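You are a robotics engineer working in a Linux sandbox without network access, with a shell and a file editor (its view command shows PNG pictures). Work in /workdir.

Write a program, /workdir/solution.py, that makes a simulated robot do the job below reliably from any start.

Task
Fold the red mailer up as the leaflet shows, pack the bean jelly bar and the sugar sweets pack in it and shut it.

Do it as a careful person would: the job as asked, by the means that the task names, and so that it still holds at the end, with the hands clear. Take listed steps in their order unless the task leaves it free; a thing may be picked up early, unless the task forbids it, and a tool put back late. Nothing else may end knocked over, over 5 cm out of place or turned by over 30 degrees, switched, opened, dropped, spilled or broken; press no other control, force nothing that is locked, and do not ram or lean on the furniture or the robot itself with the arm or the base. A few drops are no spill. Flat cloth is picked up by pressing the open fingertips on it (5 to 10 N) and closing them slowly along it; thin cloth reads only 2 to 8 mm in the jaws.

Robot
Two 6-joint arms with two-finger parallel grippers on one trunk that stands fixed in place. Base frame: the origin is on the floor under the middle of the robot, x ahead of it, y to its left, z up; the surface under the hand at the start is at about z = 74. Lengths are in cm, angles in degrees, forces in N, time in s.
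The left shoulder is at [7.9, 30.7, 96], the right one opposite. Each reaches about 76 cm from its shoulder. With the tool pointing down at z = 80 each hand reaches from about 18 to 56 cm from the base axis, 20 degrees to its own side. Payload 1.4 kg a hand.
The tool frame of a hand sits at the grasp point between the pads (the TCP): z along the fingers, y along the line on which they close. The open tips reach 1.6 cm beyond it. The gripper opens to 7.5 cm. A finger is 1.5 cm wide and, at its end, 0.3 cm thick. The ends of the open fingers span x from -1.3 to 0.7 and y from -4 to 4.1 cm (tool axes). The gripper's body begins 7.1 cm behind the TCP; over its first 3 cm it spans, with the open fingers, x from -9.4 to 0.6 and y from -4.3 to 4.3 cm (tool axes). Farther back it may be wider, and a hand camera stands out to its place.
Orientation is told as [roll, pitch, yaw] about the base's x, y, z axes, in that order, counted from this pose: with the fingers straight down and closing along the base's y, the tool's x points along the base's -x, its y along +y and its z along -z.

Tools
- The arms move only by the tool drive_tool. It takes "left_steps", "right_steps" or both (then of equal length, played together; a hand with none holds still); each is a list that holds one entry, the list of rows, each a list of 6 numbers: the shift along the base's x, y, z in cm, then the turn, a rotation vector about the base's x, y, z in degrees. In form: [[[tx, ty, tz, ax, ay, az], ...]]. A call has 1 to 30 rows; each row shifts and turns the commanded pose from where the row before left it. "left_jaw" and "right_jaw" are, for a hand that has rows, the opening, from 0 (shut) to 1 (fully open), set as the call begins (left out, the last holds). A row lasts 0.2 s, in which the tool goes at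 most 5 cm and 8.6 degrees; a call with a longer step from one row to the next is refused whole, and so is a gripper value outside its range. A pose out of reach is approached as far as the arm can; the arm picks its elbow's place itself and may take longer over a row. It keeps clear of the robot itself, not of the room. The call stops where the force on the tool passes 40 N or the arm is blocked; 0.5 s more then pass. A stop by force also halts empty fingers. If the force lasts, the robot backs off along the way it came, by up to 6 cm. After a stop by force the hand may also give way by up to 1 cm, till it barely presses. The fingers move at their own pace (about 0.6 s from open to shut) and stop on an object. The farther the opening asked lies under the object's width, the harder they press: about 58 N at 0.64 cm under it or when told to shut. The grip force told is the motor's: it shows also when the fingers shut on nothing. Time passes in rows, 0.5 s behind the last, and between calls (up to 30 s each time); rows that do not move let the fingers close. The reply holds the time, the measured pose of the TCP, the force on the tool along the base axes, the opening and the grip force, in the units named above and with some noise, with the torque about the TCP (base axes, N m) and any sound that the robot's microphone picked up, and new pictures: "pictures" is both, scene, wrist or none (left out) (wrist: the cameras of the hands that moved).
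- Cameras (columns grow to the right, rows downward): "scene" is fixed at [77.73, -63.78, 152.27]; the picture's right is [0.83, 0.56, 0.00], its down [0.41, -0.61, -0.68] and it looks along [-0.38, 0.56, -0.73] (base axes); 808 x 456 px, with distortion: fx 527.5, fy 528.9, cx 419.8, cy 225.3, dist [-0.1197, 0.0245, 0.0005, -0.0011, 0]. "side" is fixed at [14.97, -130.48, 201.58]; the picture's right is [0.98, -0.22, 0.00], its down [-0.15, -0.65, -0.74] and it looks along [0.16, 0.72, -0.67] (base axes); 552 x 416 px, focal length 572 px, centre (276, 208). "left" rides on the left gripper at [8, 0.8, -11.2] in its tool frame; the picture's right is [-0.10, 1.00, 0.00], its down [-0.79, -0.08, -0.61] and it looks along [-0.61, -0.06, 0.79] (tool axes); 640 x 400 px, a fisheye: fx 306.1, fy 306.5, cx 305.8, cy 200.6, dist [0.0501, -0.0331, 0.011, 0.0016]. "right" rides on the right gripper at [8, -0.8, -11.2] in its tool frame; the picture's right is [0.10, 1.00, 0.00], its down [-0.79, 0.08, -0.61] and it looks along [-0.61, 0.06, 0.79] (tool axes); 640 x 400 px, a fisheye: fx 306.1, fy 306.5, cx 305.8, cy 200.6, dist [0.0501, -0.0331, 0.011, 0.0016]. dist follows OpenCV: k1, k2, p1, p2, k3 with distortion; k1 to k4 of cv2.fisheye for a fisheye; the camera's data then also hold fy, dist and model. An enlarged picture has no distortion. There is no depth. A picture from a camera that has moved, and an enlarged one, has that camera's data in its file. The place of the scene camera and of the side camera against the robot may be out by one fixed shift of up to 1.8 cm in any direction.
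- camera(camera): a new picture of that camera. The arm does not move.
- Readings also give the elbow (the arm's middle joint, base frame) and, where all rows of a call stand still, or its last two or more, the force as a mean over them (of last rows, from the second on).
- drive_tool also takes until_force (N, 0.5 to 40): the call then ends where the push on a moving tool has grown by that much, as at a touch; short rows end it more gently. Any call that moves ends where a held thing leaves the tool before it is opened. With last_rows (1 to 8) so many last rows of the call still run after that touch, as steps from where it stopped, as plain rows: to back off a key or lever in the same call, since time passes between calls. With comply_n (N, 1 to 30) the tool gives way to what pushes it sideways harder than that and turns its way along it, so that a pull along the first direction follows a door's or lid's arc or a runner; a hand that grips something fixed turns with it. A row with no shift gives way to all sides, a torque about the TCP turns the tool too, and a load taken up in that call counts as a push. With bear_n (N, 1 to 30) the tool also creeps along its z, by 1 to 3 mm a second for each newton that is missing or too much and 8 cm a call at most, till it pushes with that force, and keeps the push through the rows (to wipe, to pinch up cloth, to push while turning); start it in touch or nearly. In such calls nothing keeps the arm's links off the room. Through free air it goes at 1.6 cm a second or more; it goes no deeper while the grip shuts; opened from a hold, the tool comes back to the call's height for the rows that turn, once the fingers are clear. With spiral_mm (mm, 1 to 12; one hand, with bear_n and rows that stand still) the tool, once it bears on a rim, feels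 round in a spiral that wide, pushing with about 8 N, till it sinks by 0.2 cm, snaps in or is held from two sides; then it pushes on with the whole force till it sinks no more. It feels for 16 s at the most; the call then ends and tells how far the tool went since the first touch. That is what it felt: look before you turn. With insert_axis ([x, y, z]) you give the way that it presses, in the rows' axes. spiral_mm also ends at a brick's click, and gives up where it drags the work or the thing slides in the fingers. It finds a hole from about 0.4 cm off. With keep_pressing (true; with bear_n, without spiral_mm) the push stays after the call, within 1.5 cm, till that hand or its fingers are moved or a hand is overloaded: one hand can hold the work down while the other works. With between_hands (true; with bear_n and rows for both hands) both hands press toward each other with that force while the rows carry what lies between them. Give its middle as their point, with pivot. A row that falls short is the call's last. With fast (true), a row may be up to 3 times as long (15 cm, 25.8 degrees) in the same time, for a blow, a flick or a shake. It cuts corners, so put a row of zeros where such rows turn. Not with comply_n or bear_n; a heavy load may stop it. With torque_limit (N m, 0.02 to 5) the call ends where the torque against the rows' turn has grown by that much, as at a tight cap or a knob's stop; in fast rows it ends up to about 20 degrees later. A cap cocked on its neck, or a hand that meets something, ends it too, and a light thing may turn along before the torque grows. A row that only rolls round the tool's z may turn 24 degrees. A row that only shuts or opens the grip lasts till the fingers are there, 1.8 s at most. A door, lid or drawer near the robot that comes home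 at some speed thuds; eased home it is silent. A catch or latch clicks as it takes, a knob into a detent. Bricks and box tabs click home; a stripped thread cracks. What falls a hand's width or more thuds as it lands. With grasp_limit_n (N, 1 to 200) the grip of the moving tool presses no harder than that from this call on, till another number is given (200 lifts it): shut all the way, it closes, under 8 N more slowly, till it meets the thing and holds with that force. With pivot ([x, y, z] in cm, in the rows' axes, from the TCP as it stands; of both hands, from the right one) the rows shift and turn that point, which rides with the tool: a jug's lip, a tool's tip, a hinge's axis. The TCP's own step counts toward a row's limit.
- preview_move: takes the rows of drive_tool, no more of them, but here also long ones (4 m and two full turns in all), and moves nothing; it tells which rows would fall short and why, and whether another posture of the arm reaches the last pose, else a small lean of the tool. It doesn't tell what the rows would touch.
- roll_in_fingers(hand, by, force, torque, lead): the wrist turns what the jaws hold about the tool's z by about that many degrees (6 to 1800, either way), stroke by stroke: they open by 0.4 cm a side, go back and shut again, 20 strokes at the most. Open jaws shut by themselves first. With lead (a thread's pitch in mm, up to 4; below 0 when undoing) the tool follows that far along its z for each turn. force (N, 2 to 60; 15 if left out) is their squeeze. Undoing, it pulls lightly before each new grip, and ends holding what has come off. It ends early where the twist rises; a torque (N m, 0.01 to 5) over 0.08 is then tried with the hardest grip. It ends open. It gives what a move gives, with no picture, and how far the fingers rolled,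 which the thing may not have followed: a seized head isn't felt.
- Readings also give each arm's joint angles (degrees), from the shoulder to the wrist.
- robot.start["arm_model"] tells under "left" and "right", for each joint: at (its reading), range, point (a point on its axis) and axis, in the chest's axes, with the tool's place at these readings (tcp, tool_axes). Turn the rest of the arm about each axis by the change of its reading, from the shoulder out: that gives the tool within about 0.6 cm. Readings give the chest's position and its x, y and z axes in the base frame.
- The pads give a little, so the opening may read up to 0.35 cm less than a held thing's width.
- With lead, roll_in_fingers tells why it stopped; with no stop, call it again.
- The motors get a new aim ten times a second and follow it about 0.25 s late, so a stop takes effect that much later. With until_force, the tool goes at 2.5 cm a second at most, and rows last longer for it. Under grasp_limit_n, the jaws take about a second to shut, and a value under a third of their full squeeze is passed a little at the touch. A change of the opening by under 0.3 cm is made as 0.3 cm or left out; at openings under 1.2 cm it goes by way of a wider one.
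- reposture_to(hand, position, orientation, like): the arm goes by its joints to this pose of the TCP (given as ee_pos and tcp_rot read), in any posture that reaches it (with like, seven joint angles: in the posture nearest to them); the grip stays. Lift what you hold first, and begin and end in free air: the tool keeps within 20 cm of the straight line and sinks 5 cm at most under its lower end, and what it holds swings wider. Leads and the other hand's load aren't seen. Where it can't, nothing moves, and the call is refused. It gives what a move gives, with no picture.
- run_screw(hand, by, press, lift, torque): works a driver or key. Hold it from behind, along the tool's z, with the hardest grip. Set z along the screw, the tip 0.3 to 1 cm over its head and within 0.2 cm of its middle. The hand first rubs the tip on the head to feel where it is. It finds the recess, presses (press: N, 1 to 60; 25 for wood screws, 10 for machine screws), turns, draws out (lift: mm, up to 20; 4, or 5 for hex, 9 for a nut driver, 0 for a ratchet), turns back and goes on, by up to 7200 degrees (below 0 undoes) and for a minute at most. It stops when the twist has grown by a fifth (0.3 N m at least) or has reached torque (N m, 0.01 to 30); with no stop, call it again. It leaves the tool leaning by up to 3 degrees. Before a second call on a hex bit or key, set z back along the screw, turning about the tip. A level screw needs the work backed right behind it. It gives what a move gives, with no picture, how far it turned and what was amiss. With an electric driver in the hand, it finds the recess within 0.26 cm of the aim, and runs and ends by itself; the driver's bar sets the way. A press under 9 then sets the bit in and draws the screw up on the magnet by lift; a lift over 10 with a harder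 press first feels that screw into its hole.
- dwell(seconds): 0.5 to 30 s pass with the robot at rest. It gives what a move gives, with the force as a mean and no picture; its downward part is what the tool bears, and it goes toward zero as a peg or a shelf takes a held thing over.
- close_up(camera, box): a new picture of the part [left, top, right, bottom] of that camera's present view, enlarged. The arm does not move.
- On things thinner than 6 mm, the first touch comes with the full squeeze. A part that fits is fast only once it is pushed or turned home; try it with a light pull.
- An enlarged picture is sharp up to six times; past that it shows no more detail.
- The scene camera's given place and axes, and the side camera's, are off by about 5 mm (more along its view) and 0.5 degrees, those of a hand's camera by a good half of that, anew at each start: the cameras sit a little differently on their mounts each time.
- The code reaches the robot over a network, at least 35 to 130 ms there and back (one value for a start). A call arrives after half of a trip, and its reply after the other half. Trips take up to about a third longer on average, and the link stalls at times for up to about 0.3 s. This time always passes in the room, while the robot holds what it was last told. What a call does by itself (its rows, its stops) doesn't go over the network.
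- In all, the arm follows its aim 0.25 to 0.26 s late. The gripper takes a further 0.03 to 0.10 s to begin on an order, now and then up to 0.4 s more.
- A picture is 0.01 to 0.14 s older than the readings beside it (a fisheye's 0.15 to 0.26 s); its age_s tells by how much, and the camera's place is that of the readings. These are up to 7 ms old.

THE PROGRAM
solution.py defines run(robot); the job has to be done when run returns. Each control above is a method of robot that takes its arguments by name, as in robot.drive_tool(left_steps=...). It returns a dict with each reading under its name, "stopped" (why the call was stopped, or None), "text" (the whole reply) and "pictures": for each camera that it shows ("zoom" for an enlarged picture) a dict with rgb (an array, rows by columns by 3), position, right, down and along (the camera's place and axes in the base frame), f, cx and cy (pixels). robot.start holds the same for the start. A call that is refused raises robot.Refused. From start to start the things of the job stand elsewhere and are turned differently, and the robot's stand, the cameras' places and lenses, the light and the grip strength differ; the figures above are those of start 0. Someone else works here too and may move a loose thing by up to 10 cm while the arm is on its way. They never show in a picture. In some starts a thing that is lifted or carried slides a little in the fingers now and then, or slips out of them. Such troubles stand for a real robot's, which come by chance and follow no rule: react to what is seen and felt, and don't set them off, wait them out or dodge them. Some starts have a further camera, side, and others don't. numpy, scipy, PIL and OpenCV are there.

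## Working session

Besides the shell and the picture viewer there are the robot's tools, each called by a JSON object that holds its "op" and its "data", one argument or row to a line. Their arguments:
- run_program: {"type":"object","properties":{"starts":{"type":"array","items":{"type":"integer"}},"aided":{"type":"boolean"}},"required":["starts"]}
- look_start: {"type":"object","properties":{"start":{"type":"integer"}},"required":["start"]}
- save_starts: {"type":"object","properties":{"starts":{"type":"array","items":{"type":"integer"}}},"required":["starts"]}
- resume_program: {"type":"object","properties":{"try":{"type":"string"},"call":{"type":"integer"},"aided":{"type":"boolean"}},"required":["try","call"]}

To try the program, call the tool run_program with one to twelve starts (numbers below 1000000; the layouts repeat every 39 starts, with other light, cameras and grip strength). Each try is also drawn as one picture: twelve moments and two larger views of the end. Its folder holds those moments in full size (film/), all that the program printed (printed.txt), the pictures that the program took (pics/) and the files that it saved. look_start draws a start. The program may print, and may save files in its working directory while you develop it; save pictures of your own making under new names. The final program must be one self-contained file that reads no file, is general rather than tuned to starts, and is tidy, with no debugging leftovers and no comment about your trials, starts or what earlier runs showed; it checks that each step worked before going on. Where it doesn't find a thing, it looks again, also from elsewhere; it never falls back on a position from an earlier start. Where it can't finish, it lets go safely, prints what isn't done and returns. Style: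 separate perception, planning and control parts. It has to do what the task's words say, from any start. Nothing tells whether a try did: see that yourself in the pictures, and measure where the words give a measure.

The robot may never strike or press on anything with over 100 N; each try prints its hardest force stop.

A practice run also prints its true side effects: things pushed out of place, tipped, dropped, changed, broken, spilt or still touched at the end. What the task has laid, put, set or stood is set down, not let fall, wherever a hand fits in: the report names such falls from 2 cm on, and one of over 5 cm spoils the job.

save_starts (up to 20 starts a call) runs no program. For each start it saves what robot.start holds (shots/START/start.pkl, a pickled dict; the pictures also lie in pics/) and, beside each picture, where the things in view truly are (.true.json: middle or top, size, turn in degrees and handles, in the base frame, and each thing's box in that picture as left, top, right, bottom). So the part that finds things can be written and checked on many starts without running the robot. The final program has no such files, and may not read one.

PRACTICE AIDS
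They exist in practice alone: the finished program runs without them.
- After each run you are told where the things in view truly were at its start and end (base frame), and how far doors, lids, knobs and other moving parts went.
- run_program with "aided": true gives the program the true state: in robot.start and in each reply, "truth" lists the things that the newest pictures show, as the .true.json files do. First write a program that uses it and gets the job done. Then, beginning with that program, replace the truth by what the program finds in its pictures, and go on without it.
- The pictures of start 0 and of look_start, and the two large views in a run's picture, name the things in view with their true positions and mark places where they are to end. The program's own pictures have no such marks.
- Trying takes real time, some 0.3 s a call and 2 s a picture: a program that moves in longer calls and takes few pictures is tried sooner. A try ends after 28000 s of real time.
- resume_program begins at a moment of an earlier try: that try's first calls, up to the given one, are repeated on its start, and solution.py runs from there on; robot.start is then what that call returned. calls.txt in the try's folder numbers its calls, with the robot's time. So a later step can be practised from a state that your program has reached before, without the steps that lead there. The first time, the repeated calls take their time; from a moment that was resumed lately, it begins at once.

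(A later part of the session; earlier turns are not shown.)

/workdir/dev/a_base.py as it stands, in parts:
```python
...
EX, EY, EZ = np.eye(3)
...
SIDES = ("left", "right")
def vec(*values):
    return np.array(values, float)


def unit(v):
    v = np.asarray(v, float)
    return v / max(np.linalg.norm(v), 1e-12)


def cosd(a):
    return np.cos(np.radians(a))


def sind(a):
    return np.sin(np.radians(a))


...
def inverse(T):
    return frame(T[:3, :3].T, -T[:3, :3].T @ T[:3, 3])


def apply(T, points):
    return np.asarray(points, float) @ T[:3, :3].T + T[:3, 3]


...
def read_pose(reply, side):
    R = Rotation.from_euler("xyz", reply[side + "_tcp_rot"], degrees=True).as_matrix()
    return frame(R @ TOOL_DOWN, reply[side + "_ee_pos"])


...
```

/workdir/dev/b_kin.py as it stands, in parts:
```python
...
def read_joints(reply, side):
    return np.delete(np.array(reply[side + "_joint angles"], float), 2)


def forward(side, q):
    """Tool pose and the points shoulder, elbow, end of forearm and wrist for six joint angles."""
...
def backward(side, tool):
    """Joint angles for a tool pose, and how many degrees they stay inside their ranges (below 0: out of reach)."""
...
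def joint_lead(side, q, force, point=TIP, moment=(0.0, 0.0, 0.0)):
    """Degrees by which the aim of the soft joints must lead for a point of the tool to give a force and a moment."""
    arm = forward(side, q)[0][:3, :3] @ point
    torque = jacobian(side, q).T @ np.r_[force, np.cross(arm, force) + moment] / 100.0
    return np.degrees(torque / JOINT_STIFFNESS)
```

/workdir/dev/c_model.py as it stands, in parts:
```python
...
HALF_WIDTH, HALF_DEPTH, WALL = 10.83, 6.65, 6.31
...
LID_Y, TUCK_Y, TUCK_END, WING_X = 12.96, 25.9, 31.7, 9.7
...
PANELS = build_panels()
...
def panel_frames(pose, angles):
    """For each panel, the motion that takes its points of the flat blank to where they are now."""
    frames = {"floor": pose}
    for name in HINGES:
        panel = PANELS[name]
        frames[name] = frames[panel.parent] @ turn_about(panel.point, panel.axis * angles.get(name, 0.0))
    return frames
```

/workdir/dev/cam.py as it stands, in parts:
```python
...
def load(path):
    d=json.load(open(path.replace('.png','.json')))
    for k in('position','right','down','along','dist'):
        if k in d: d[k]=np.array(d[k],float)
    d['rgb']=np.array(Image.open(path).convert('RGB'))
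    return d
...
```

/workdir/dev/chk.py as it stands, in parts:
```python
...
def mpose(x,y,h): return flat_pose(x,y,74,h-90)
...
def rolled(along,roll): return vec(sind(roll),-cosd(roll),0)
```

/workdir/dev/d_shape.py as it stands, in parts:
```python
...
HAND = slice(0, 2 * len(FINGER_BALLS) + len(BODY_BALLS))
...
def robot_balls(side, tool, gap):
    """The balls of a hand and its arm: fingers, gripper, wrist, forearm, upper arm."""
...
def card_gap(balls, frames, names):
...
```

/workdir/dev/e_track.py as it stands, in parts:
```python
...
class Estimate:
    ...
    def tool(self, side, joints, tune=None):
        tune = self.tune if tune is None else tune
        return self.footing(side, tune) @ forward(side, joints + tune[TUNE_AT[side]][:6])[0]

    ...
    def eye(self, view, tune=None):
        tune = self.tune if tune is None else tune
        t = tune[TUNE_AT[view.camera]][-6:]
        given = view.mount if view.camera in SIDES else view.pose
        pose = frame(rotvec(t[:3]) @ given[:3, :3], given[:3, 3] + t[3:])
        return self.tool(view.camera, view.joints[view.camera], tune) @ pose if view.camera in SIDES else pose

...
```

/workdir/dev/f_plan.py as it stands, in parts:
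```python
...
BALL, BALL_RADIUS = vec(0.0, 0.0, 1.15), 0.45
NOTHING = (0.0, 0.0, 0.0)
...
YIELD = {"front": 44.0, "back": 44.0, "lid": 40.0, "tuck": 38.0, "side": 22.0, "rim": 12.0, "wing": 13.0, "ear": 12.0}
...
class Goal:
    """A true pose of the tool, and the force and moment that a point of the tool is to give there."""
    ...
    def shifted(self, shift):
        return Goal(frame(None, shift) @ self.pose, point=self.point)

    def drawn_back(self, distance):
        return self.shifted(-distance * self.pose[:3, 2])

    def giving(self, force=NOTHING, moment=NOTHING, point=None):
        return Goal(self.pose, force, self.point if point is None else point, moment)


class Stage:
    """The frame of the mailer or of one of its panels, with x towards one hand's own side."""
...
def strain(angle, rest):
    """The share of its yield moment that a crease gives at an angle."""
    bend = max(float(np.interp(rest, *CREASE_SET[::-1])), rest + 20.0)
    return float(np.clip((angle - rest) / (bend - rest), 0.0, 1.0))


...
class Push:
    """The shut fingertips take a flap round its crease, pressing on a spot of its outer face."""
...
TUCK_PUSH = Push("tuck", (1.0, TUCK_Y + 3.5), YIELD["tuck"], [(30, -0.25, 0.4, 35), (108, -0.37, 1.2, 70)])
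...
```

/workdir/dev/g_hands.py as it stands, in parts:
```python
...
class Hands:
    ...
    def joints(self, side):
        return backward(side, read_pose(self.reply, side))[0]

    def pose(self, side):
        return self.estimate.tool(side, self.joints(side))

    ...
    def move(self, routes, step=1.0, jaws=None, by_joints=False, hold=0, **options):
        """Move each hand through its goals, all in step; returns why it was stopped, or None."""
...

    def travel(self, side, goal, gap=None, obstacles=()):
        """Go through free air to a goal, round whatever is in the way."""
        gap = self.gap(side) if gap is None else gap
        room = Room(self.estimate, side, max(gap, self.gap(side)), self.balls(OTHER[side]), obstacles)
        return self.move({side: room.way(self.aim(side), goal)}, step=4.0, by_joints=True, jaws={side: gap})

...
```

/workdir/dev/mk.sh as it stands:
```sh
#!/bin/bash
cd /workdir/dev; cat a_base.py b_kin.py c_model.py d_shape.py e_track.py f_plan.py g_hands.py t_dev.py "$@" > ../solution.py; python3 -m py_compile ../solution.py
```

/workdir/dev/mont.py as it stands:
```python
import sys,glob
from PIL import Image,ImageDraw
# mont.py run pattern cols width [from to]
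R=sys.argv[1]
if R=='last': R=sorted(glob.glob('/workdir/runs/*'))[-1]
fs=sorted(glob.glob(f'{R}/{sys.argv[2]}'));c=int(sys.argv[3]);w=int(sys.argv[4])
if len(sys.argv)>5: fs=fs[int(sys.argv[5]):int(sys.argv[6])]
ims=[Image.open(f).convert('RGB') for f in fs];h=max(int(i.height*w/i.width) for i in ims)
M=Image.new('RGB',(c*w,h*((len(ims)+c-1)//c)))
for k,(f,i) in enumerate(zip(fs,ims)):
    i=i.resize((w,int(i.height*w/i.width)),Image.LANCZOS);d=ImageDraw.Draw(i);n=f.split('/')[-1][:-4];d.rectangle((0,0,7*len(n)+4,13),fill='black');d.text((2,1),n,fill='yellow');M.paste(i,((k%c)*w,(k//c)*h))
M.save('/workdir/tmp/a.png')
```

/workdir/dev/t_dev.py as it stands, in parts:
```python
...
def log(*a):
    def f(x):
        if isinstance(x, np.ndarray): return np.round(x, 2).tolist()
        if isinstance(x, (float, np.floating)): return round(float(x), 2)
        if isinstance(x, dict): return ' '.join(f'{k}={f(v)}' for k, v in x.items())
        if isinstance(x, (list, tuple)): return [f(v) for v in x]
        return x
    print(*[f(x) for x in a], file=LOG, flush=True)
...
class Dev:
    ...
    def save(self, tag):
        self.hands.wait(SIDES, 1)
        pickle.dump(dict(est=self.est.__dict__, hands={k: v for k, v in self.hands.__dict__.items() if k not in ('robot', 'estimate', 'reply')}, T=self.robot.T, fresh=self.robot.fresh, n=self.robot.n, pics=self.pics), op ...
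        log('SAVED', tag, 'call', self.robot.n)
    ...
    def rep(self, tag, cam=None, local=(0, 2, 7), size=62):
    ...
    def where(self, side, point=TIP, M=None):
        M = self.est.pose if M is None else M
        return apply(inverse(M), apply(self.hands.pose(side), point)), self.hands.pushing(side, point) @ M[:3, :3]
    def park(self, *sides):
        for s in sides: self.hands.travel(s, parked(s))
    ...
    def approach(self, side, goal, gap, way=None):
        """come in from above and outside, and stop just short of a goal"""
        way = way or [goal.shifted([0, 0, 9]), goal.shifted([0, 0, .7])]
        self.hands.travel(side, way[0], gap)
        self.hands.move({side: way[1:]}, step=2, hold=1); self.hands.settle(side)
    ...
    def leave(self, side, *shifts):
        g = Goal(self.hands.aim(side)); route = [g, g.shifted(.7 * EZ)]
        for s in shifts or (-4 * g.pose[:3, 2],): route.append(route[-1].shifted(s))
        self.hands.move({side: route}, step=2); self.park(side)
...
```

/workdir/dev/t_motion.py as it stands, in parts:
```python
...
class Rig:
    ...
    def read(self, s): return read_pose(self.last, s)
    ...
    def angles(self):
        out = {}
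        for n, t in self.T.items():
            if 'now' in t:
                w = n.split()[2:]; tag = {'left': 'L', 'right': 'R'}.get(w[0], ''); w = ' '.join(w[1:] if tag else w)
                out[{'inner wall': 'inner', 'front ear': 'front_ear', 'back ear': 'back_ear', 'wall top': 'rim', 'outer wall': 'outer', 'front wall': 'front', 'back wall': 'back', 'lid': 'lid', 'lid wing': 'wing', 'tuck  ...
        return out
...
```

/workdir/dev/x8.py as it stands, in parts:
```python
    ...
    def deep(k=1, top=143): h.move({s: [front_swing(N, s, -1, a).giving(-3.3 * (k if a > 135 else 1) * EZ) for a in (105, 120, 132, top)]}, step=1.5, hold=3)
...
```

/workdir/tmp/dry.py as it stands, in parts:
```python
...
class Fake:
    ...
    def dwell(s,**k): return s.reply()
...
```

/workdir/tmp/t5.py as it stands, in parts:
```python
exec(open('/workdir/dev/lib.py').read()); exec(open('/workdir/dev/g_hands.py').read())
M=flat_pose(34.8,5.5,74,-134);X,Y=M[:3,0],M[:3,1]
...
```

```bash
cd /workdir; python3 - <<'E'
import re
p='dev/g_hands.py'; s=open(p).read()
s=s.replace('''    def travel(self, side, goal''','''    def give(self, side, point):
        """How far a point of the tool moves for a newton of lead along each axis."""
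        q = self.joints(side)
        here = apply(forward(side, q)[0], point)
        return np.column_stack([apply(forward(side, q + joint_lead(side, q, axis, point))[0], point) - here
                                for axis in np.eye(3)])

    def miss(self, side, goal):
        return apply(goal.pose, goal.point) - apply(self.pose(side), goal.point)

    def steer(self, side, route, spare, extra=NOTHING, step=0.8):
        """Go through goals one at a time, mending the planned force in any direction so that the point keeps to them."""
        for goal in route:
            extra = unit(extra) * min(np.linalg.norm(extra), spare)
            self.move({side: goal.giving(goal.force + extra)}, step, hold=1)
            extra = extra + 0.6 * np.linalg.solve(self.give(side, goal.point), self.miss(side, goal))
        return extra

    def travel(self, side, goal''')
open(p,'w').write(s)
E
cat >> dev/x_steps.py <<'E'
def tuck_force(F, tuck, load, reach, lid_moment):
    N = YIELD['tuck'] * load / reach
    return N * F[:3, 2] + (lid_moment - N * (reach + 12.94 * cosd(tuck))) / (12.94 * sind(tuck)) * F[:3, 1]
def edge_goal(M, s, A, lid, tuck, load, lid_moment, x):
    F = panel_frames(np.eye(4), {**A, 'lid': lid, 'tuck': tuck})['tuck']
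    return Stage(M, s).goal(apply(F, (x, TUCK_END, 0)), (-.25, -.05, -1), EX, vec(0, -.55, .1), tuck_force(F, tuck, load, 5.8, lid_moment))
def face_goal(M, s, A, lid, tuck, load, lid_moment, x, reach=4.3):
    B = {**A, 'lid': lid}; F = panel_frames(M, {**B, 'tuck': tuck})['tuck']
    return Push('tuck', (x, TUCK_Y + reach), 38, TUCK_PUSH.keys).goal(M, s, B, tuck).giving(tuck_force(F, tuck, load, reach, lid_moment))
def backstop(d, s='left'):
    G = Stage(d.est.pose, s).goal((6, HALF_DEPTH + 1.4, 0), (-1, -.2, -1), EX); back = d.est.pose[:3, 1]
    d.approach(s, G, 0.0, [G.shifted(3 * back + 5 * EZ), G.shifted(1 * back + .7 * EZ)])
    d.hands.move({s: [G.shifted(.4 * EZ), G.giving(-3 * EZ), G.giving(-16 * EZ)]}, step=.7, hold=1); log('stop', d.where(s))
def tuck_deep(d, s, x=-5):
    h, est = d.hands, d.est; M = est.pose; A = dict(est.angles); l0, t0 = A['lid'], A['tuck']; d.watch = ('lid', 'tuck', 'front', 'back')
    G = edge_goal(M, s, A, l0, t0, 0, 0, x); out = -M[:3, 1]; d.approach(s, G, 0.0, [G.shifted(2 * out + 3 * EZ), G.shifted(1.5 * out)]); e = np.zeros(3)
    h.move({s: G}, step=.8)
    for l, t in ((l0 - 2, 50), (l0 - 4, 65), (l0 - 5, 80), (l0 - 5, 95), (l0 - 4, 106), (l0 - 4, 106)):
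        G = edge_goal(est.pose, s, A, l, t, strain(t, t0), 0, x); e = h.steer(s, [G], 4, e); d.rep(f'edge {l} {t}'); log('    ', h.miss(s, G) @ M[:3, :3], G.force @ M[:3, :3], e @ M[:3, :3], d.where('left')[0])
    h.move({s: [edge_goal(est.pose, s, A, l0 - 4, t, strain(t, 58), 0, x) for t in (90, 75, 58)] + [edge_goal(est.pose, s, A, l0 - 4, 58, 0, 0, x).shifted(2 * out + EZ)]}, step=1.2, hold=1); d.rep('edge free')
def tuck_in(d, s, x=-5):
    h, est = d.hands, d.est; M = est.pose; A = dict(est.angles); l0, t0 = A['lid'], A['tuck']; d.watch = ('lid', 'tuck', 'front', 'back')
    G = face_goal(M, s, A, l0, t0 - 14, 0, 0, x); d.approach(s, G, 0.0, [G.drawn_back(3), G]); e = np.zeros(3)
    for l, t in ((l0 + 2, t0 + 8), (52, 80), (55, 95), (58, 107), (58, 107), (64, 107), (70, 105)):
        G = face_goal(est.pose, s, A, l, t, strain(t, t0), max(0, l - l0), x); e = h.steer(s, [G], 4, e); d.rep(f'face {l} {t}'); log('    ', h.miss(s, G) @ M[:3, :3], G.force @ M[:3, :3], e @ M[:3, :3], d.where(s, BALL)[0])
    G = Goal(h.pose(s)); h.move({s: [G.giving(-2 * EZ), G.shifted(-1.5 * M[:3, 1] + .6 * EZ)]}, step=.5, hold=1); d.rep('let go')
    h.move({s: G.drawn_back(6)}, step=2)
def press_home(d, s):
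    h, est = d.hands, d.est; M = est.pose; A = dict(est.angles)
    def G(l, f): return Stage(M, s).goal(apply(panel_frames(np.eye(4), {**A, 'lid': l})['lid'], (0, TUCK_Y - 1.5, -BALL_RADIUS)), (-.25, .15, -1), (.7, -.7, 0), BALL, -f * EZ)
    d.approach(s, G(A['lid'] - 5, 0), 0.0, [G(A['lid'] - 5, 0).drawn_back(3), G(A['lid'] - 5, 0)]); e = np.zeros(3)
    for l, f in ((78, 5), (85, 7), (90, 9), (91, 12)):
        h.move({s: G(l, f)}, step=.5, hold=1); d.rep(f'press {l}'); log('    ', h.miss(s, G(l, f)), h.clicks)
    h.move({s: [G(90, 0), G(60, 0)]}, step=1); d.park(s); d.rep('free')
E
cat > dev/x23.py <<'E'
def run(robot):
    d = Dev(robot, '/workdir/runs/065_start0/ajar.pkl'); h = d.hands; d.watch = ('lid', 'tuck')
    backstop(d); d.rep('stop'); tuck_deep(d, 'right'); d.save('deep'); tuck_in(d, 'right'); d.save('in')
    if d.est.angles['lid'] > 62: press_home(d, 'right')
    d.leave('left', vec(2, 0, 5)); d.robot.dwell(seconds=20); d.rep('end')
E
dev/mk.sh x_steps.py x23.py; python3 tmp/dry.py 0 2>&1 | tail -30
```

```text
1 {'lslack': -0.4} ['move:1022', 'travel:1114', 'approach:1244', 'backstop:1483']
2 {'lslack': 0.3, 'lcard': 1.1} ['move:1022', 'approach:1245', 'backstop:1483', 'run:1508']
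16 {'hands': 1.2} ['move:1022', 'steer:1106', 'tuck_deep:1490', 'run:1508']
18 {'hands': 1.2} ['move:1022', 'steer:1106', 'tuck_deep:1490', 'run:1508']
39 {'rcard': -0.6} ['move:1022', 'tuck_in:1497', 'run:1508']
43 {'lslack': -0.2, 'lcard': -1.4} ['move:1022', 'leave:1252', 'run:1510']
44 {'lslack': 0.1} ['move:1022', 'travel:1114', 'park:1231', 'leave:1252']
calls 47 rows 167
```

```bash
cd /workdir; python3 - <<'E'
p='dev/x_steps.py'; s=open(p).read()
s=s.replace("[G.shifted(3 * back + 5 * EZ), G.shifted(1 * back + .7 * EZ)]","[G.shifted(.3 * back + .7 * EZ).drawn_back(7), G.shifted(.5 * back + .7 * EZ)]")
open(p,'w').write(s)
p='dev/x23.py'; s=open(p).read()
s=s.replace("d.leave('left', vec(2, 0, 5))","d.leave('left', vec(0, 6, 5))")
open(p,'w').write(s)
E
dev/mk.sh x_steps.py x23.py; python3 tmp/dry.py 0 2>&1 | tail -30
```

```text
1 {'lslack': 1.1} ['move:1022', 'travel:1114', 'approach:1244', 'backstop:1483']
2 {'lcard': -0.0} ['move:1022', 'approach:1245', 'backstop:1483', 'run:1508']
16 {'hands': 1.2} ['move:1022', 'steer:1106', 'tuck_deep:1490', 'run:1508']
18 {'hands': 1.2} ['move:1022', 'steer:1106', 'tuck_deep:1490', 'run:1508']
39 {'rcard': -0.6} ['move:1022', 'tuck_in:1497', 'run:1508']
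43 {'lcard': -1.5} ['move:1022', 'leave:1252', 'run:1510']
calls 47 rows 168
```

```bash
cd /workdir; cat > tmp/p19.py <<'E'
exec(open('/workdir/dev/chk.py').read())
A=dict(front=89.2,back=90,wingR=90,wingL=90,lid=47,tuck=35,**{k+t:90 for k in ('front_ear','back_ear','outer','rim','inner') for t in 'LR'})
M=mpose(43.3,-1.9,-3.4);F=panel_frames(M,A)
for a in ((6,1.4,-1,-.2,90),(6,1.4,-1,-.2,70),(7,1.2,-1,-.15,70),(7,1.2,-1,-.15,110),(8,1.0,-1,-.1,80)):
  G=Stage(M,'left').goal((a[0],HALF_DEPTH+a[1],0),(a[2],a[3],-1),rolled(0,a[4]))
  for k in (0,3,7):
    g=G.drawn_back(k).shifted(.7*EZ*(k>0));b=robot_balls('left',g.pose,0)
    gaps=np.array([card_gap(b[i:i+1],F,PANELS) for i in range(len(b))]);i=np.argsort(gaps)[:3]
    print(a,k,round(backward('left',g.pose)[1]),[(int(j),round(gaps[j],1),np.round(apply(inverse(M),b[j,:3]),1).tolist()) for j in i])
E
python3 tmp/p19.py
```

```text
(6, 1.4, -1, -0.2, 90) 0 8 [(26, np.float64(0.0), [-12.2, 6.7, 7.8]), (22, np.float64(0.0), [-10.3, 8.0, 5.4]), (19, np.float64(0.4), [-9.1, 8.1, 3.7])]
(6, 1.4, -1, -0.2, 90) 3 6 [(17, np.float64(0.6), [-9.3, 8.7, 6.1]), (19, np.float64(0.8), [-11.2, 8.5, 6.5]), (16, np.float64(1.0), [-10.2, 8.5, 5.1])]
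(6, 1.4, -1, -0.2, 90) 7 3 [(13, np.float64(1.5), [-11.3, 9.0, 6.0]), (0, np.float64(1.7), [-11.3, 9.2, 5.9]), (14, np.float64(1.8), [-11.9, 9.0, 6.8])]
(6, 1.4, -1, -0.2, 70) 0 -1 [(22, np.float64(0.4), [-10.0, 8.4, 5.6]), (26, np.float64(0.5), [-11.3, 7.4, 8.5]), (19, np.float64(0.6), [-9.0, 8.3, 3.9])]
(6, 1.4, -1, -0.2, 70) 3 -2 [(17, np.float64(0.9), [-9.3, 9.3, 6.0]), (19, np.float64(1.0), [-11.1, 8.7, 6.7]), (13, np.float64(1.1), [-8.4, 8.4, 3.2])]
(6, 1.4, -1, -0.2, 70) 7 -5 [(13, np.float64(1.5), [-11.2, 9.0, 6.0]), (0, np.float64(1.7), [-11.3, 9.2, 5.9]), (14, np.float64(1.8), [-11.9, 9.1, 6.9])]
(7, 1.2, -1, -0.15, 70) 0 6 [(22, np.float64(-0.1), [-11.1, 7.9, 5.6]), (19, np.float64(0.2), [-10.0, 7.9, 3.8]), (16, np.float64(0.4), [-9.0, 7.8, 2.4])]
(7, 1.2, -1, -0.15, 70) 3 5 [(16, np.float64(0.6), [-11.1, 8.2, 5.2]), (14, np.float64(0.8), [-10.1, 8.2, 4.1]), (17, np.float64(0.8), [-10.3, 8.9, 6.0])]
(7, 1.2, -1, -0.15, 70) 7 2 [(14, np.float64(1.5), [-12.9, 8.6, 6.9]), (13, np.float64(1.5), [-12.2, 8.5, 6.0]), (0, np.float64(1.8), [-12.3, 8.8, 5.9])]
(7, 1.2, -1, -0.15, 110) 0 21 [(23, np.float64(-1.1), [-10.3, 6.4, 6.6]), (20, np.float64(-0.8), [-9.3, 6.9, 4.8]), (24, np.float64(-0.7), [-8.7, 5.5, 8.3])]
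(7, 1.2, -1, -0.15, 110) 3 17 [(18, np.float64(-0.2), [-9.9, 7.1, 6.9]), (17, np.float64(0.0), [-10.6, 7.6, 5.9]), (15, np.float64(0.3), [-9.6, 7.6, 4.9])]
(7, 1.2, -1, -0.15, 110) 7 13 [(15, np.float64(1.4), [-12.5, 8.1, 7.7]), (13, np.float64(1.5), [-12.3, 8.5, 5.9]), (14, np.float64(1.5), [-13.1, 8.5, 6.8])]
(8, 1.0, -1, -0.1, 80) 0 18 [(19, np.float64(-0.3), [-11.1, 7.4, 3.8]), (23, np.float64(-0.0), [-10.5, 8.0, 7.1]), (16, np.float64(-0.0), [-10.0, 7.5, 2.4])]
(8, 1.0, -1, -0.1, 80) 3 17 [(14, np.float64(0.3), [-11.1, 7.8, 4.1]), (13, np.float64(0.4), [-10.4, 7.8, 3.2]), (17, np.float64(0.6), [-11.3, 8.1, 6.1])]
(8, 1.0, -1, -0.1, 80) 7 14 [(13, np.float64(1.8), [-13.3, 8.0, 6.0]), (0, np.float64(1.9), [-13.3, 8.3, 6.0]), (15, np.float64(2.1), [-13.3, 8.4, 7.8])]
```

{"op": "resume_program", "data": {
  "try": "065_start0",
  "call": 577,
  "aided": true
}}

```text
start 0: the program ran to its end; ended at 1181 s after 50 calls; force stops 0; side effects: none; picture: runs/066_start0/film.png
truly, at the start (base frame, cm): red mailer middle [33.7, -12.4, 74.1], turned -80.0 degrees; bean jelly bar middle [48.9, 19.3, 74.9], turned 72.0 degrees; red mailer inside top [34.1, -12.3, 74.3], turned -80.0 degrees; sugar sweets pack middle [55.3, -33.0, 74.9], turned 94.0 degrees; red mailer right inner wall middle [37.3, -33.0, 74.1], turned to 0.0 degrees (shut 90.0, open 0.0); red mailer right front ear middle [26.5, -27.4, 74.1], turned to -0.0 degrees (shut 90.0, open 0.0); red mailer right wall top middle [36.7, -29.6, 74.1], turned to 0.0 degrees (shut 90.0, open 0.0); red mailer right outer wall middle [36.1, -26.2, 74.1], turned to 0.0 degrees (shut 90.0, open 0.0); red mailer left inner wall middle [30.0, 8.2, 74.1], turned to 0.0 degrees (shut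 90.0, open 0.0); red mailer left wall top middle [30.6, 4.8, 74.1], turned to 0.0 degrees (shut 90.0, open 0.0); red mailer right back ear middle [45.5, -24.0, 74.1], turned to 0.0 degrees (shut 90.0, open 0.0); red mailer left outer wall middle [31.2, 1.4, 74.1], turned to 0.0 degrees (shut 90.0, open 0.0); red mailer left back ear middle [40.9, 2.5, 74.1], turned to 0.0 degrees (shut 90.0, open 0.0); red mailer front wall middle [24.0, -14.1, 74.1], turned to 0.0 degrees (shut 90.0, open 0.0)
truly, at the end (base frame, cm): red mailer middle [43.2, -1.8, 74.1], turned -93.0 degrees; bean jelly bar middle [47.1, -1.5, 75.2], turned 87.0 degrees; red mailer inside top [43.6, -1.9, 74.3], turned -93.0 degrees; sugar sweets pack middle [41.3, -2.0, 75.2], turned 87.0 degrees; red mailer tuck flap middle [37.8, -1.6, 88.8], turned to 56.9 degrees (shut 90.0, open 0.0); red mailer lid middle [45.2, -1.9, 85.0], turned to 46.7 degrees (shut 90.0, open 0.0); red mailer left lid wing middle [43.9, 7.8, 83.4], turned to 90.6 degrees (shut 90.0, open 0.0); red mailer front wall middle [36.5, -1.5, 77.3], turned to 89.5 degrees (shut 90.0, open 0.0); red mailer left wall top middle [43.7, 8.7, 80.5], turned to 88.1 degrees (shut 90.0, open 0.0); red mailer right lid wing middle [43.1, -11.0, 83.4], turned to 103.2 degrees (shut 90.0, open 0.0); red mailer left inner wall middle [43.7, 8.3, 77.4], turned to 91.2 degrees (shut 90.0, open 0.0); red mailer left outer wall middle [43.7, 9.0, 77.3], turned to 89.6 degrees (shut 90.0, open 0.0); red mailer right wall top middle [42.7, -12.3, 80.4], turned to 91.4 degrees (shut 90.0, open 0.0); red mailer right inner wall middle [42.7, -12.0, 77.3], turned to 87.9 degrees (shut 90.0, open 0.0); red mailer back wall middle [49.8, -2.2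, 77.3], turned to 89.3 degrees (shut 90.0, open 0.0); red mailer right outer wall middle [42.6, -12.7, 77.3], turned to 89.6 degrees (shut 90.0, open 0.0)
truly, parts that move: red mailer right inner wall turns from 90 (shut) to 0 (open) degrees: 0 at the start, 0 to 87.9 on the way, 87.9 at the end; red mailer right front ear turns from 90 (shut) to 0 (open) degrees: -0 at the start, -0 to -0 on the way, -0 at the end; red mailer right wall top turns from 90 (shut) to 0 (open) degrees: 0 at the start, 0 to 91.5 on the way, 91.4 at the end; red mailer right outer wall turns from 90 (shut) to 0 (open) degrees: 0 at the start, 0 to 89.6 on the way, 89.6 at the end; red mailer left inner wall turns from 90 (shut) to 0 (open) degrees: 0 at the start, 0 to 91.2 on the way, 91.2 at the end; red mailer left wall top turns from 90 (shut) to 0 (open) degrees: 0 at the start, 0 to 88.1 on the way, 88.1 at the end; red mailer right back ear turns from 90 (shut) to 0 (open) degrees: 0 at the start, 0 to 89.6 on the way, 89.6 at the end; red mailer left outer wall turns from 90 (shut) to 0 (open) degrees: 0 at the start, 0 to 89.6 on the way, 89.6 at the end
```

```bash
cd /workdir; cat runs/066_start0/log.txt; python3 dev/mont.py last 'pics/*zoom.png' 4 400
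```

```text
stop [[-6.17, 8.22, -0.21], [-0.1, -0.31, -15.27]]
[581] stop: [43.3, -1.9, 74.0, -3.4, 0.0] front=89.5 back=91.2 lid=47.0 tuck=35.4 front_earR=89.6 back_earR=89.6 outerR=89.6 rimR=91.5 innerR=87.9 wingR=103.3 front_earL=89.6 back_earL=89.6 outerL=89.6 rimL=88.1 innerL=91.2 wingL=90.7
  [584] the right forearm leant on something, up to 4 N
[588] edge 45.0 50: [43.4, -1.8, 74.0, -3.4, 0.0] back=88.7 lid=45.3 tuck=55.8
     [-0.46, -0.68, 0.91] [0.0, 4.3, -2.37] [-0.38, -0.83, 1.95] [-6.05, 8.12, -0.21]
[590] edge 43.0 65: [43.4, -1.8, 74.0, -3.4, 0.0] lid=39.9 tuck=74.9
     [-0.48, -1.31, 0.42] [-0.0, 7.07, -3.59] [-0.92, -2.23, 2.96] [-6.06, 8.12, -0.21]
[592] edge 42.0 80: [43.4, -1.8, 74.0, -3.4, 0.0] tuck=81.3
     [-0.44, -0.78, -0.11] [-0.0, 7.05, -3.22] [-1.46, -3.02, 2.76] [-6.06, 8.12, -0.21]
[594] edge 42.0 95: [43.4, -1.8, 74.0, -3.4, 0.0] lid=42.4 tuck=92.8
     [-0.38, -0.16, 0.18] [-0.0, 6.47, -2.6] [-1.7, -3.0, 2.86] [-6.06, 8.12, -0.21]
[596] edge 43.0 106: [43.3, -1.8, 74.0, -3.6, 0.0] tuck=105.0
     [-0.28, -0.23, 0.14] [-0.0, 6.27, -2.24] [-1.79, -2.95, 2.81] [-6.08, 8.12, -0.21]
[598] edge 43.0 106: [43.3, -1.8, 74.0, -3.6, 0.0] tuck=107.6
     [-0.04, -0.53, 0.18] [0.02, 6.27, -2.24] [-1.66, -3.18, 2.98] [-6.08, 8.12, -0.21]
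[600] edge free: [43.3, -1.8, 74.0, -3.6, 0.0] tuck=57.0
SAVED deep call 601
[607] face 45.5 65.0: [43.3, -1.8, 74.0, -3.6, 0.0] lid=50.0 tuck=65.5
     [-0.11, 0.11, 0.44] [0.0, 1.46, -1.02] [0.15, -0.29, 0.87] [-4.89, -6.69, 14.31]
  [608] right hand out of reach, approached as far as the arm can: row 1 (row 1: the arm would meet the other arm; short by 0.9 cm and 3.0 degrees)
[609] face 52 80: [43.3, -1.8, 74.0, -3.6, 0.0] 
     [-0.11, -0.25, -2.14] [-0.0, 3.84, -2.17] [-1.35, 1.83, -4.23] [-4.89, -6.69, 14.31]
  [610] right hand out of reach, approached as far as the arm can: row 1 (row 1: the arm would meet the other arm; short by 1.0 cm and 3.0 degrees)
[611] face 55 95: [43.3, -1.8, 74.0, -3.6, 0.0] 
     [-0.11, 0.26, -3.68] [0.0, 6.31, -2.84] [-3.79, 6.32, -13.05] [-4.89, -6.69, 14.31]
  [612] right hand out of reach, approached as far as the arm can: row 1 (row 1: the arm would meet the other arm; short by 1.1 cm and 4.0 degrees)
[613] face 58 107: [43.3, -1.8, 74.0, -3.6, 0.0] 
     [-0.12, 0.84, -4.83] [-0.0, 8.28, -3.19] [-4.61, 8.85, -16.56] [-4.88, -6.69, 14.31]
  [614] right hand out of reach, approached as far as the arm can: row 1 (row 1: the arm would meet the other arm; short by 1.1 cm and 4.0 degrees)
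[615] face 58 107: [43.3, -1.8, 74.0, -3.6, 0.0] 
     [-0.12, 0.84, -4.83] [-0.0, 8.28, -3.19] [-4.56, 8.99, -16.5] [-4.88, -6.69, 14.31]
  [616] right hand out of reach, approached as far as the arm can: row 1 (row 1: the arm would meet the other arm; short by 1.2 cm and 4.0 degrees)
[617] face 64 107: [43.3, -1.8, 74.0, -3.6, 0.0] 
     [-0.12, 0.59, -6.16] [-0.0, 8.48, -2.79] [-5.38, 10.16, -19.5] [-4.88, -6.69, 14.31]
  [618] right hand out of reach, approached as far as the arm can: row 1 (row 1: the arm would meet the other arm; short by 1.4 cm and 3.0 degrees)
[619] face 70 105: [43.3, -1.8, 74.0, -3.6, 0.0] 
     [-0.12, 0.34, -7.48] [-0.0, 8.49, -2.34] [-6.21, 11.2, -22.49] [-4.88, -6.69, 14.31]
  [620] right hand out of reach, approached as far as the arm can: row 1 (row 1: the arm would meet the other arm; short by 0.3 cm and 1.0 degrees)
[621] let go: [43.3, -1.8, 74.0, -3.6, 0.0] 
SAVED in call 623
[627] end: [43.2, -1.8, 74.0, -2.9, 0.0] lid=46.7 tuck=56.9
```

View /workdir/tmp/a.png

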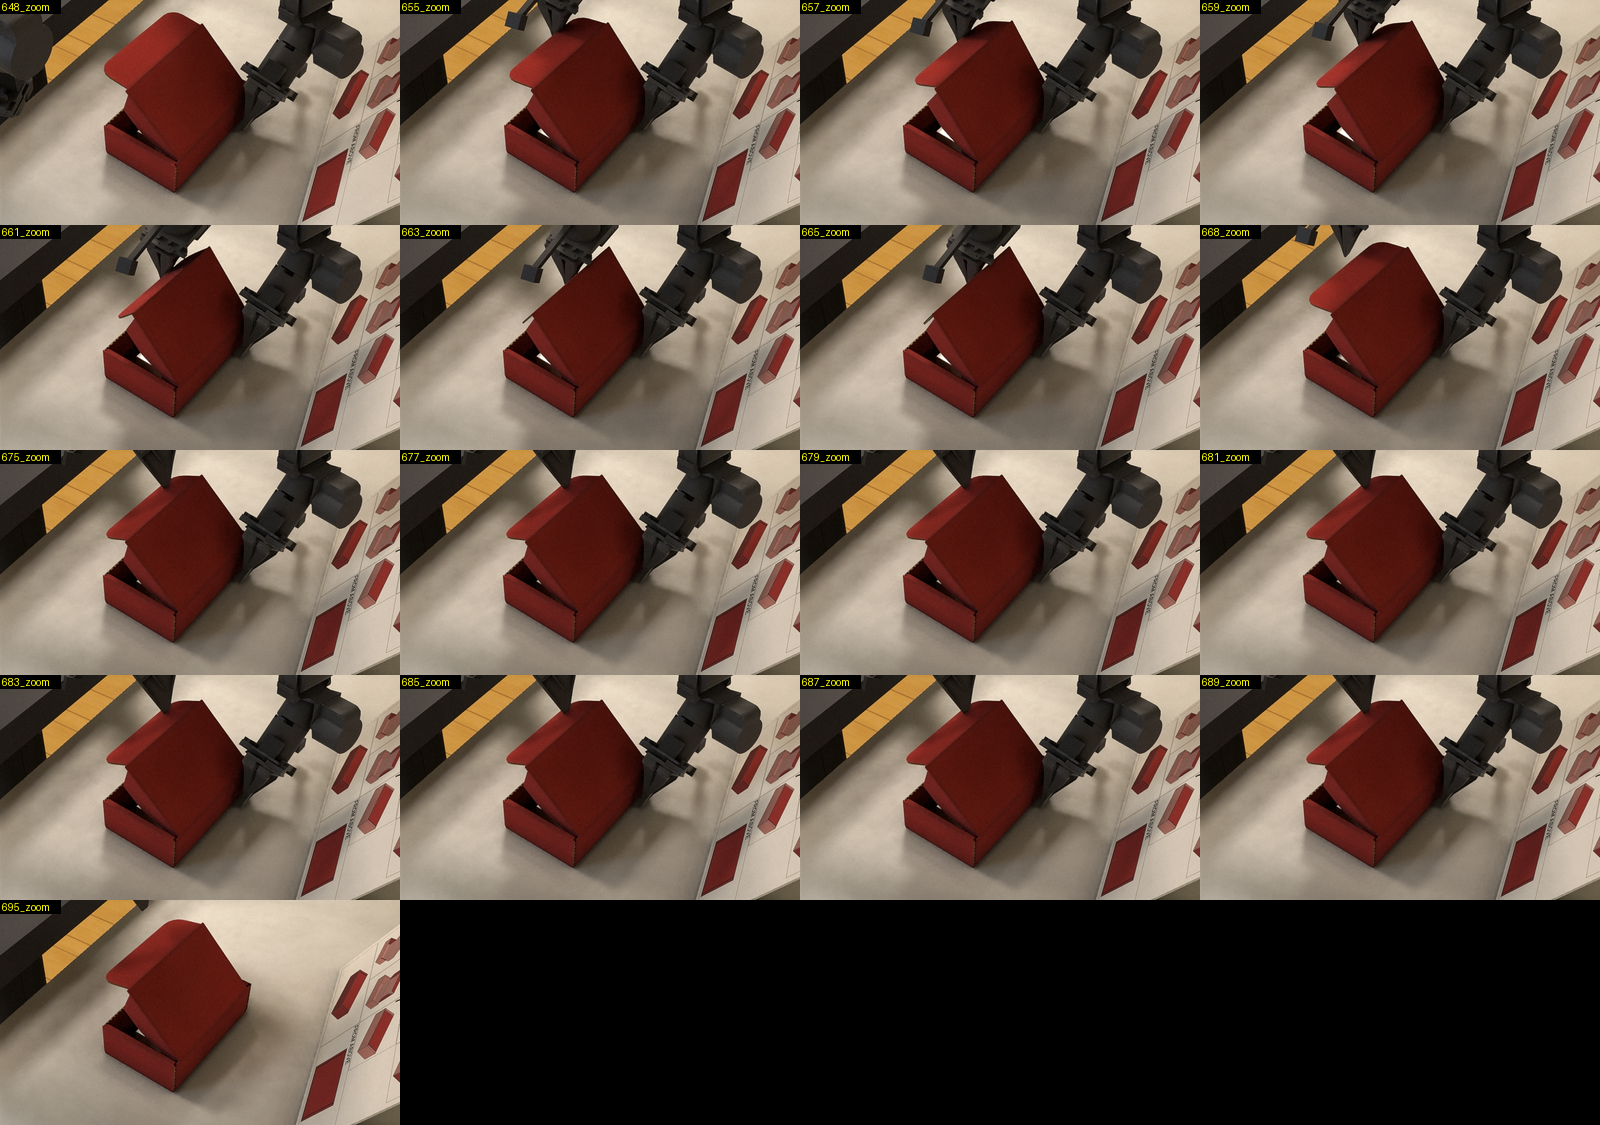

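```bash
cd /workdir; ls runs/066_start0/film; tail -52 runs/066_start0/calls.txt | cut -c1-200 | head -14; python3 dev/mont.py last 'film/*.png' 2 800 8 12
```

```text
00_1023s.png
01_1023s.png
02_1079s.png
03_1079s.png
04_1079s.png
05_1079s.png
06_1137s.png
07_1137s.png
08_1137s.png
09_1137s.png
10_1181s.png
11_1181s.png
576 1109.3 s close_up
577 1110.3 s drive_tool
578 1113.8 s drive_tool
579 1115.4 s drive_tool
580 1119.0 s drive_tool
581 1119.1 s close_up
582 1122.0 s drive_tool
583 1123.2 s drive_tool
584 1124.2 s drive_tool
585 1125.2 s drive_tool
586 1126.2 s drive_tool
587 1127.8 s drive_tool
588 1127.8 s close_up
589 1129.3 s drive_tool
```

View /workdir/tmp/a.png

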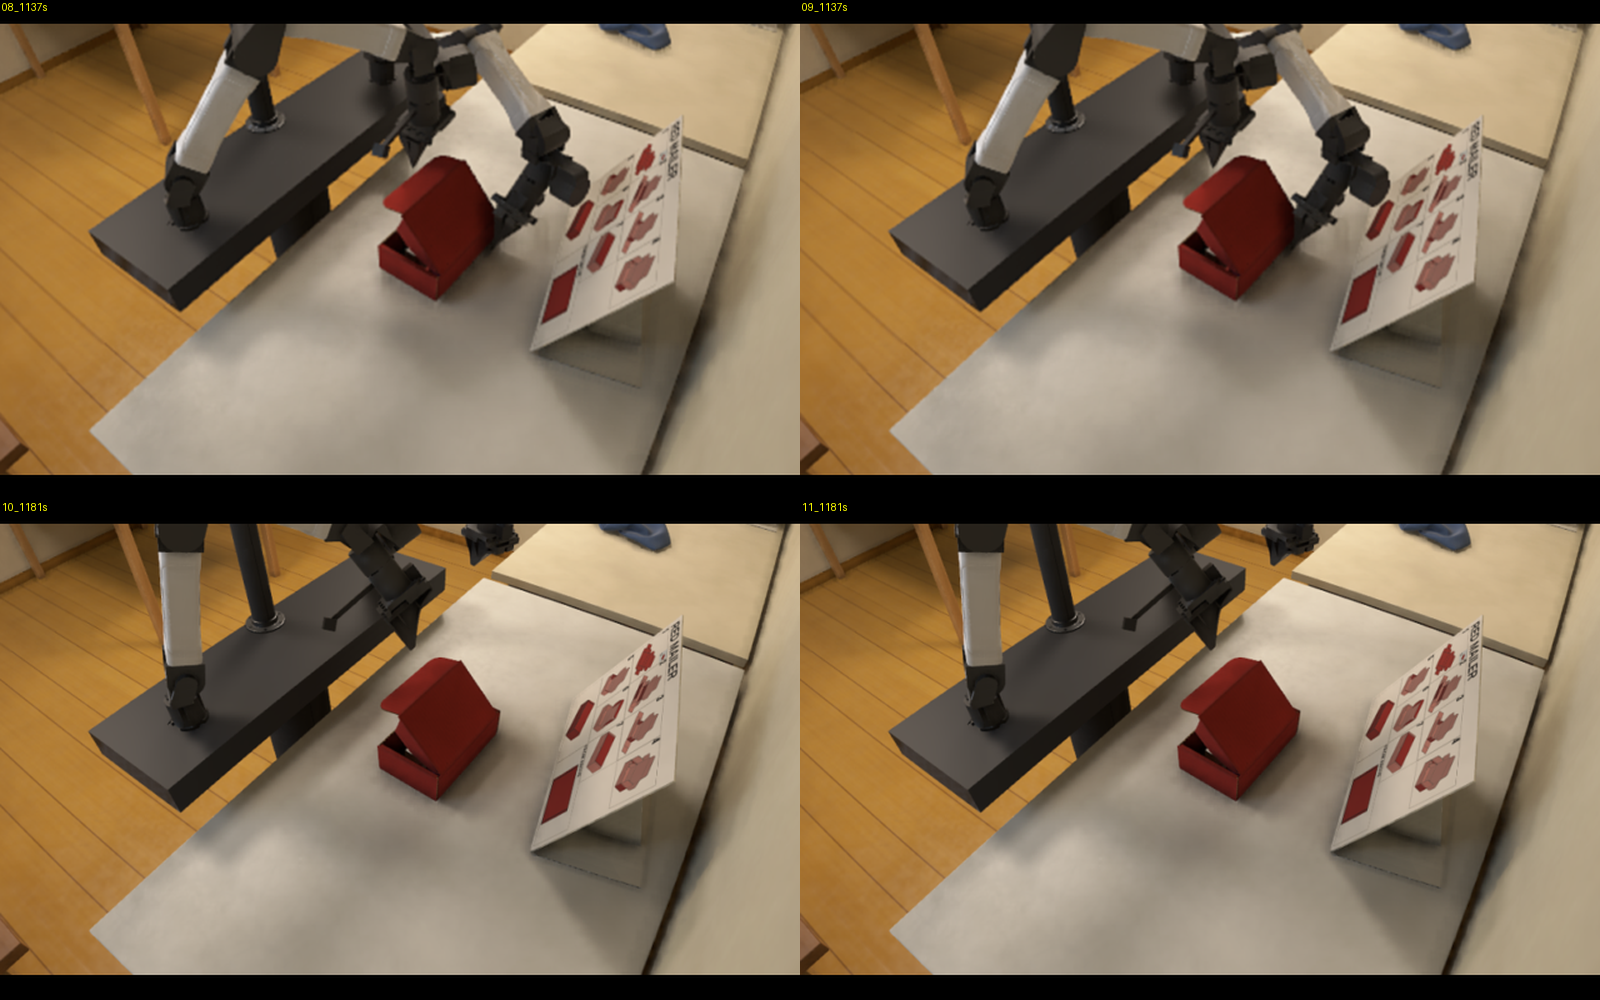

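```bash
cd /workdir; cat > tmp/p20.py <<'E'
exec(open('/workdir/dev/chk.py').read())
import pickle
meta=pickle.load(open('/workdir/runs/066_start0/meta.pkl','rb'));S=pickle.load(open('/workdir/runs/066_start0/deep.pkl','rb'));est=Estimate();est.__dict__.update(S['est'])
for m in meta[:10]:
    r=m['reply'];out=[]
    for T in ({s:read_pose(r,s) for s in SIDES},{s:est.tool(s,read_joints(r,s)) for s in SIDES}):
        B={s:robot_balls(s,T[s],0) for s in SIDES};a,b=B['left'],B['right'];d=np.linalg.norm(a[:,None,:3]-b[None,:,:3],axis=2)-a[:,None,3]-b[None,:,3];i,j=np.unravel_index(d.argmin(),d.shape)
        out.append((round(d.min(),1),int(i-HAND.stop),int(j-HAND.stop),np.round(a[i,:3]),np.round(b[j,:3])))
    print(m['n'],out)
E
python3 tmp/p20.py; grep -h "meet the other\|leant" runs/*/log.txt runs/*/printed.txt | cut -c1-150 | sort | uniq -c | sort -rn | head -20
```

```text
581 [(np.float64(35.0), -12, -10, array([51.,  4., 87.]), array([ 38., -27., 104.])), (np.float64(36.5), -12, -10, array([51.,  5., 87.]), array([ 36., -27., 104.]))]
588 [(np.float64(2.6), 8, 1, array([ 44.,  16., 101.]), array([ 42.,   7., 105.])), (np.float64(3.8), 9, 1, array([ 42.,  18., 101.]), array([ 40.,   8., 106.]))]
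590 [(np.float64(2.3), 8, 1, array([ 44.,  16., 101.]), array([ 43.,   7., 105.])), (np.float64(3.5), 9, 1, array([ 42.,  18., 101.]), array([ 41.,   8., 106.]))]
592 [(np.float64(2.1), 8, 1, array([ 44.,  16., 101.]), array([ 44.,   7., 104.])), (np.float64(3.3), 9, 1, array([ 42.,  18., 101.]), array([ 41.,   8., 105.]))]
594 [(np.float64(1.3), 7, 1, array([48., 15., 99.]), array([ 44.,   7., 102.])), (np.float64(2.5), 8, 1, array([ 45.,  17., 100.]), array([ 42.,   8., 104.]))]
596 [(np.float64(1.0), 7, 1, array([48., 15., 99.]), array([ 45.,   7., 101.])), (np.float64(2.1), 8, 1, array([ 45.,  17., 100.]), array([ 43.,   8., 103.]))]
598 [(np.float64(0.8), 7, 1, array([ 47.,  15., 100.]), array([ 45.,   7., 101.])), (np.float64(2.0), 8, 1, array([ 45.,  17., 100.]), array([ 43.,   8., 103.]))]
600 [(np.float64(2.9), 9, 1, array([ 41.,  17., 102.]), array([ 40.,   8., 106.])), (np.float64(4.2), 10, 1, array([ 38.,  19., 102.]), array([ 38.,   8., 107.]))]
607 [(np.float64(5.5), 10, 1, array([ 38.,  19., 103.]), array([ 34.,   7., 107.])), (np.float64(5.7), 10, -10, array([ 38.,  19., 102.]), array([33.,  9., 99.]))]
609 [(np.float64(5.5), 10, 1, array([ 38.,  19., 103.]), array([ 34.,   7., 107.])), (np.float64(5.7), 10, -10, array([ 38.,  19., 102.]), array([33.,  9., 99.]))]
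      1 [304] leant: [39.0, -0.6, 74.0, -0.5, 0.0] 
      1   [620] right hand out of reach, approached as far as the arm can: row 1 (row 1: the arm would meet the other arm; short by 0.3 cm and 1.0 degrees)
      1   [618] right hand out of reach, approached as far as the arm can: row 1 (row 1: the arm would meet the other arm; short by 1.4 cm and 3.0 degrees)
      1   [616] right hand out of reach, approached as far as the arm can: row 1 (row 1: the arm would meet the other arm; short by 1.2 cm and 4.0 degrees)
      1   [614] right hand out of reach, approached as far as the arm can: row 1 (row 1: the arm would meet the other arm; short by 1.1 cm and 4.0 degrees)
      1   [612] right hand out of reach, approached as far as the arm can: row 1 (row 1: the arm would meet the other arm; short by 1.1 cm and 4.0 degrees)
      1   [610] right hand out of reach, approached as far as the arm can: row 1 (row 1: the arm would meet the other arm; short by 1.0 cm and 3.0 degrees)
      1   [608] right hand out of reach, approached as far as the arm can: row 1 (row 1: the arm would meet the other arm; short by 0.9 cm and 3.0 degrees)
      1   [584] the right forearm leant on something, up to 4 N
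      1   [434] the right forearm leant on something, up to 9 N
      1   [315] the right forearm leant on something, up to 8 N
      1   [313] the right forearm leant on something, up to 12 N
      1   [312] the right forearm leant on something, up to 12 N
      1   [310] the right forearm leant on something, up to 21 N
      1   [308] the right forearm leant on something, up to 15 N
      1   [307] the right forearm leant on something, up to 9 N
      1   [305] the right forearm leant on something, up to 14 N
      1   [302] the right forearm leant on something, up to 9 N
      1   [300] the right forearm leant on something, up to 8 N
      1   [298] the right forearm leant on something, up to 13 N
```

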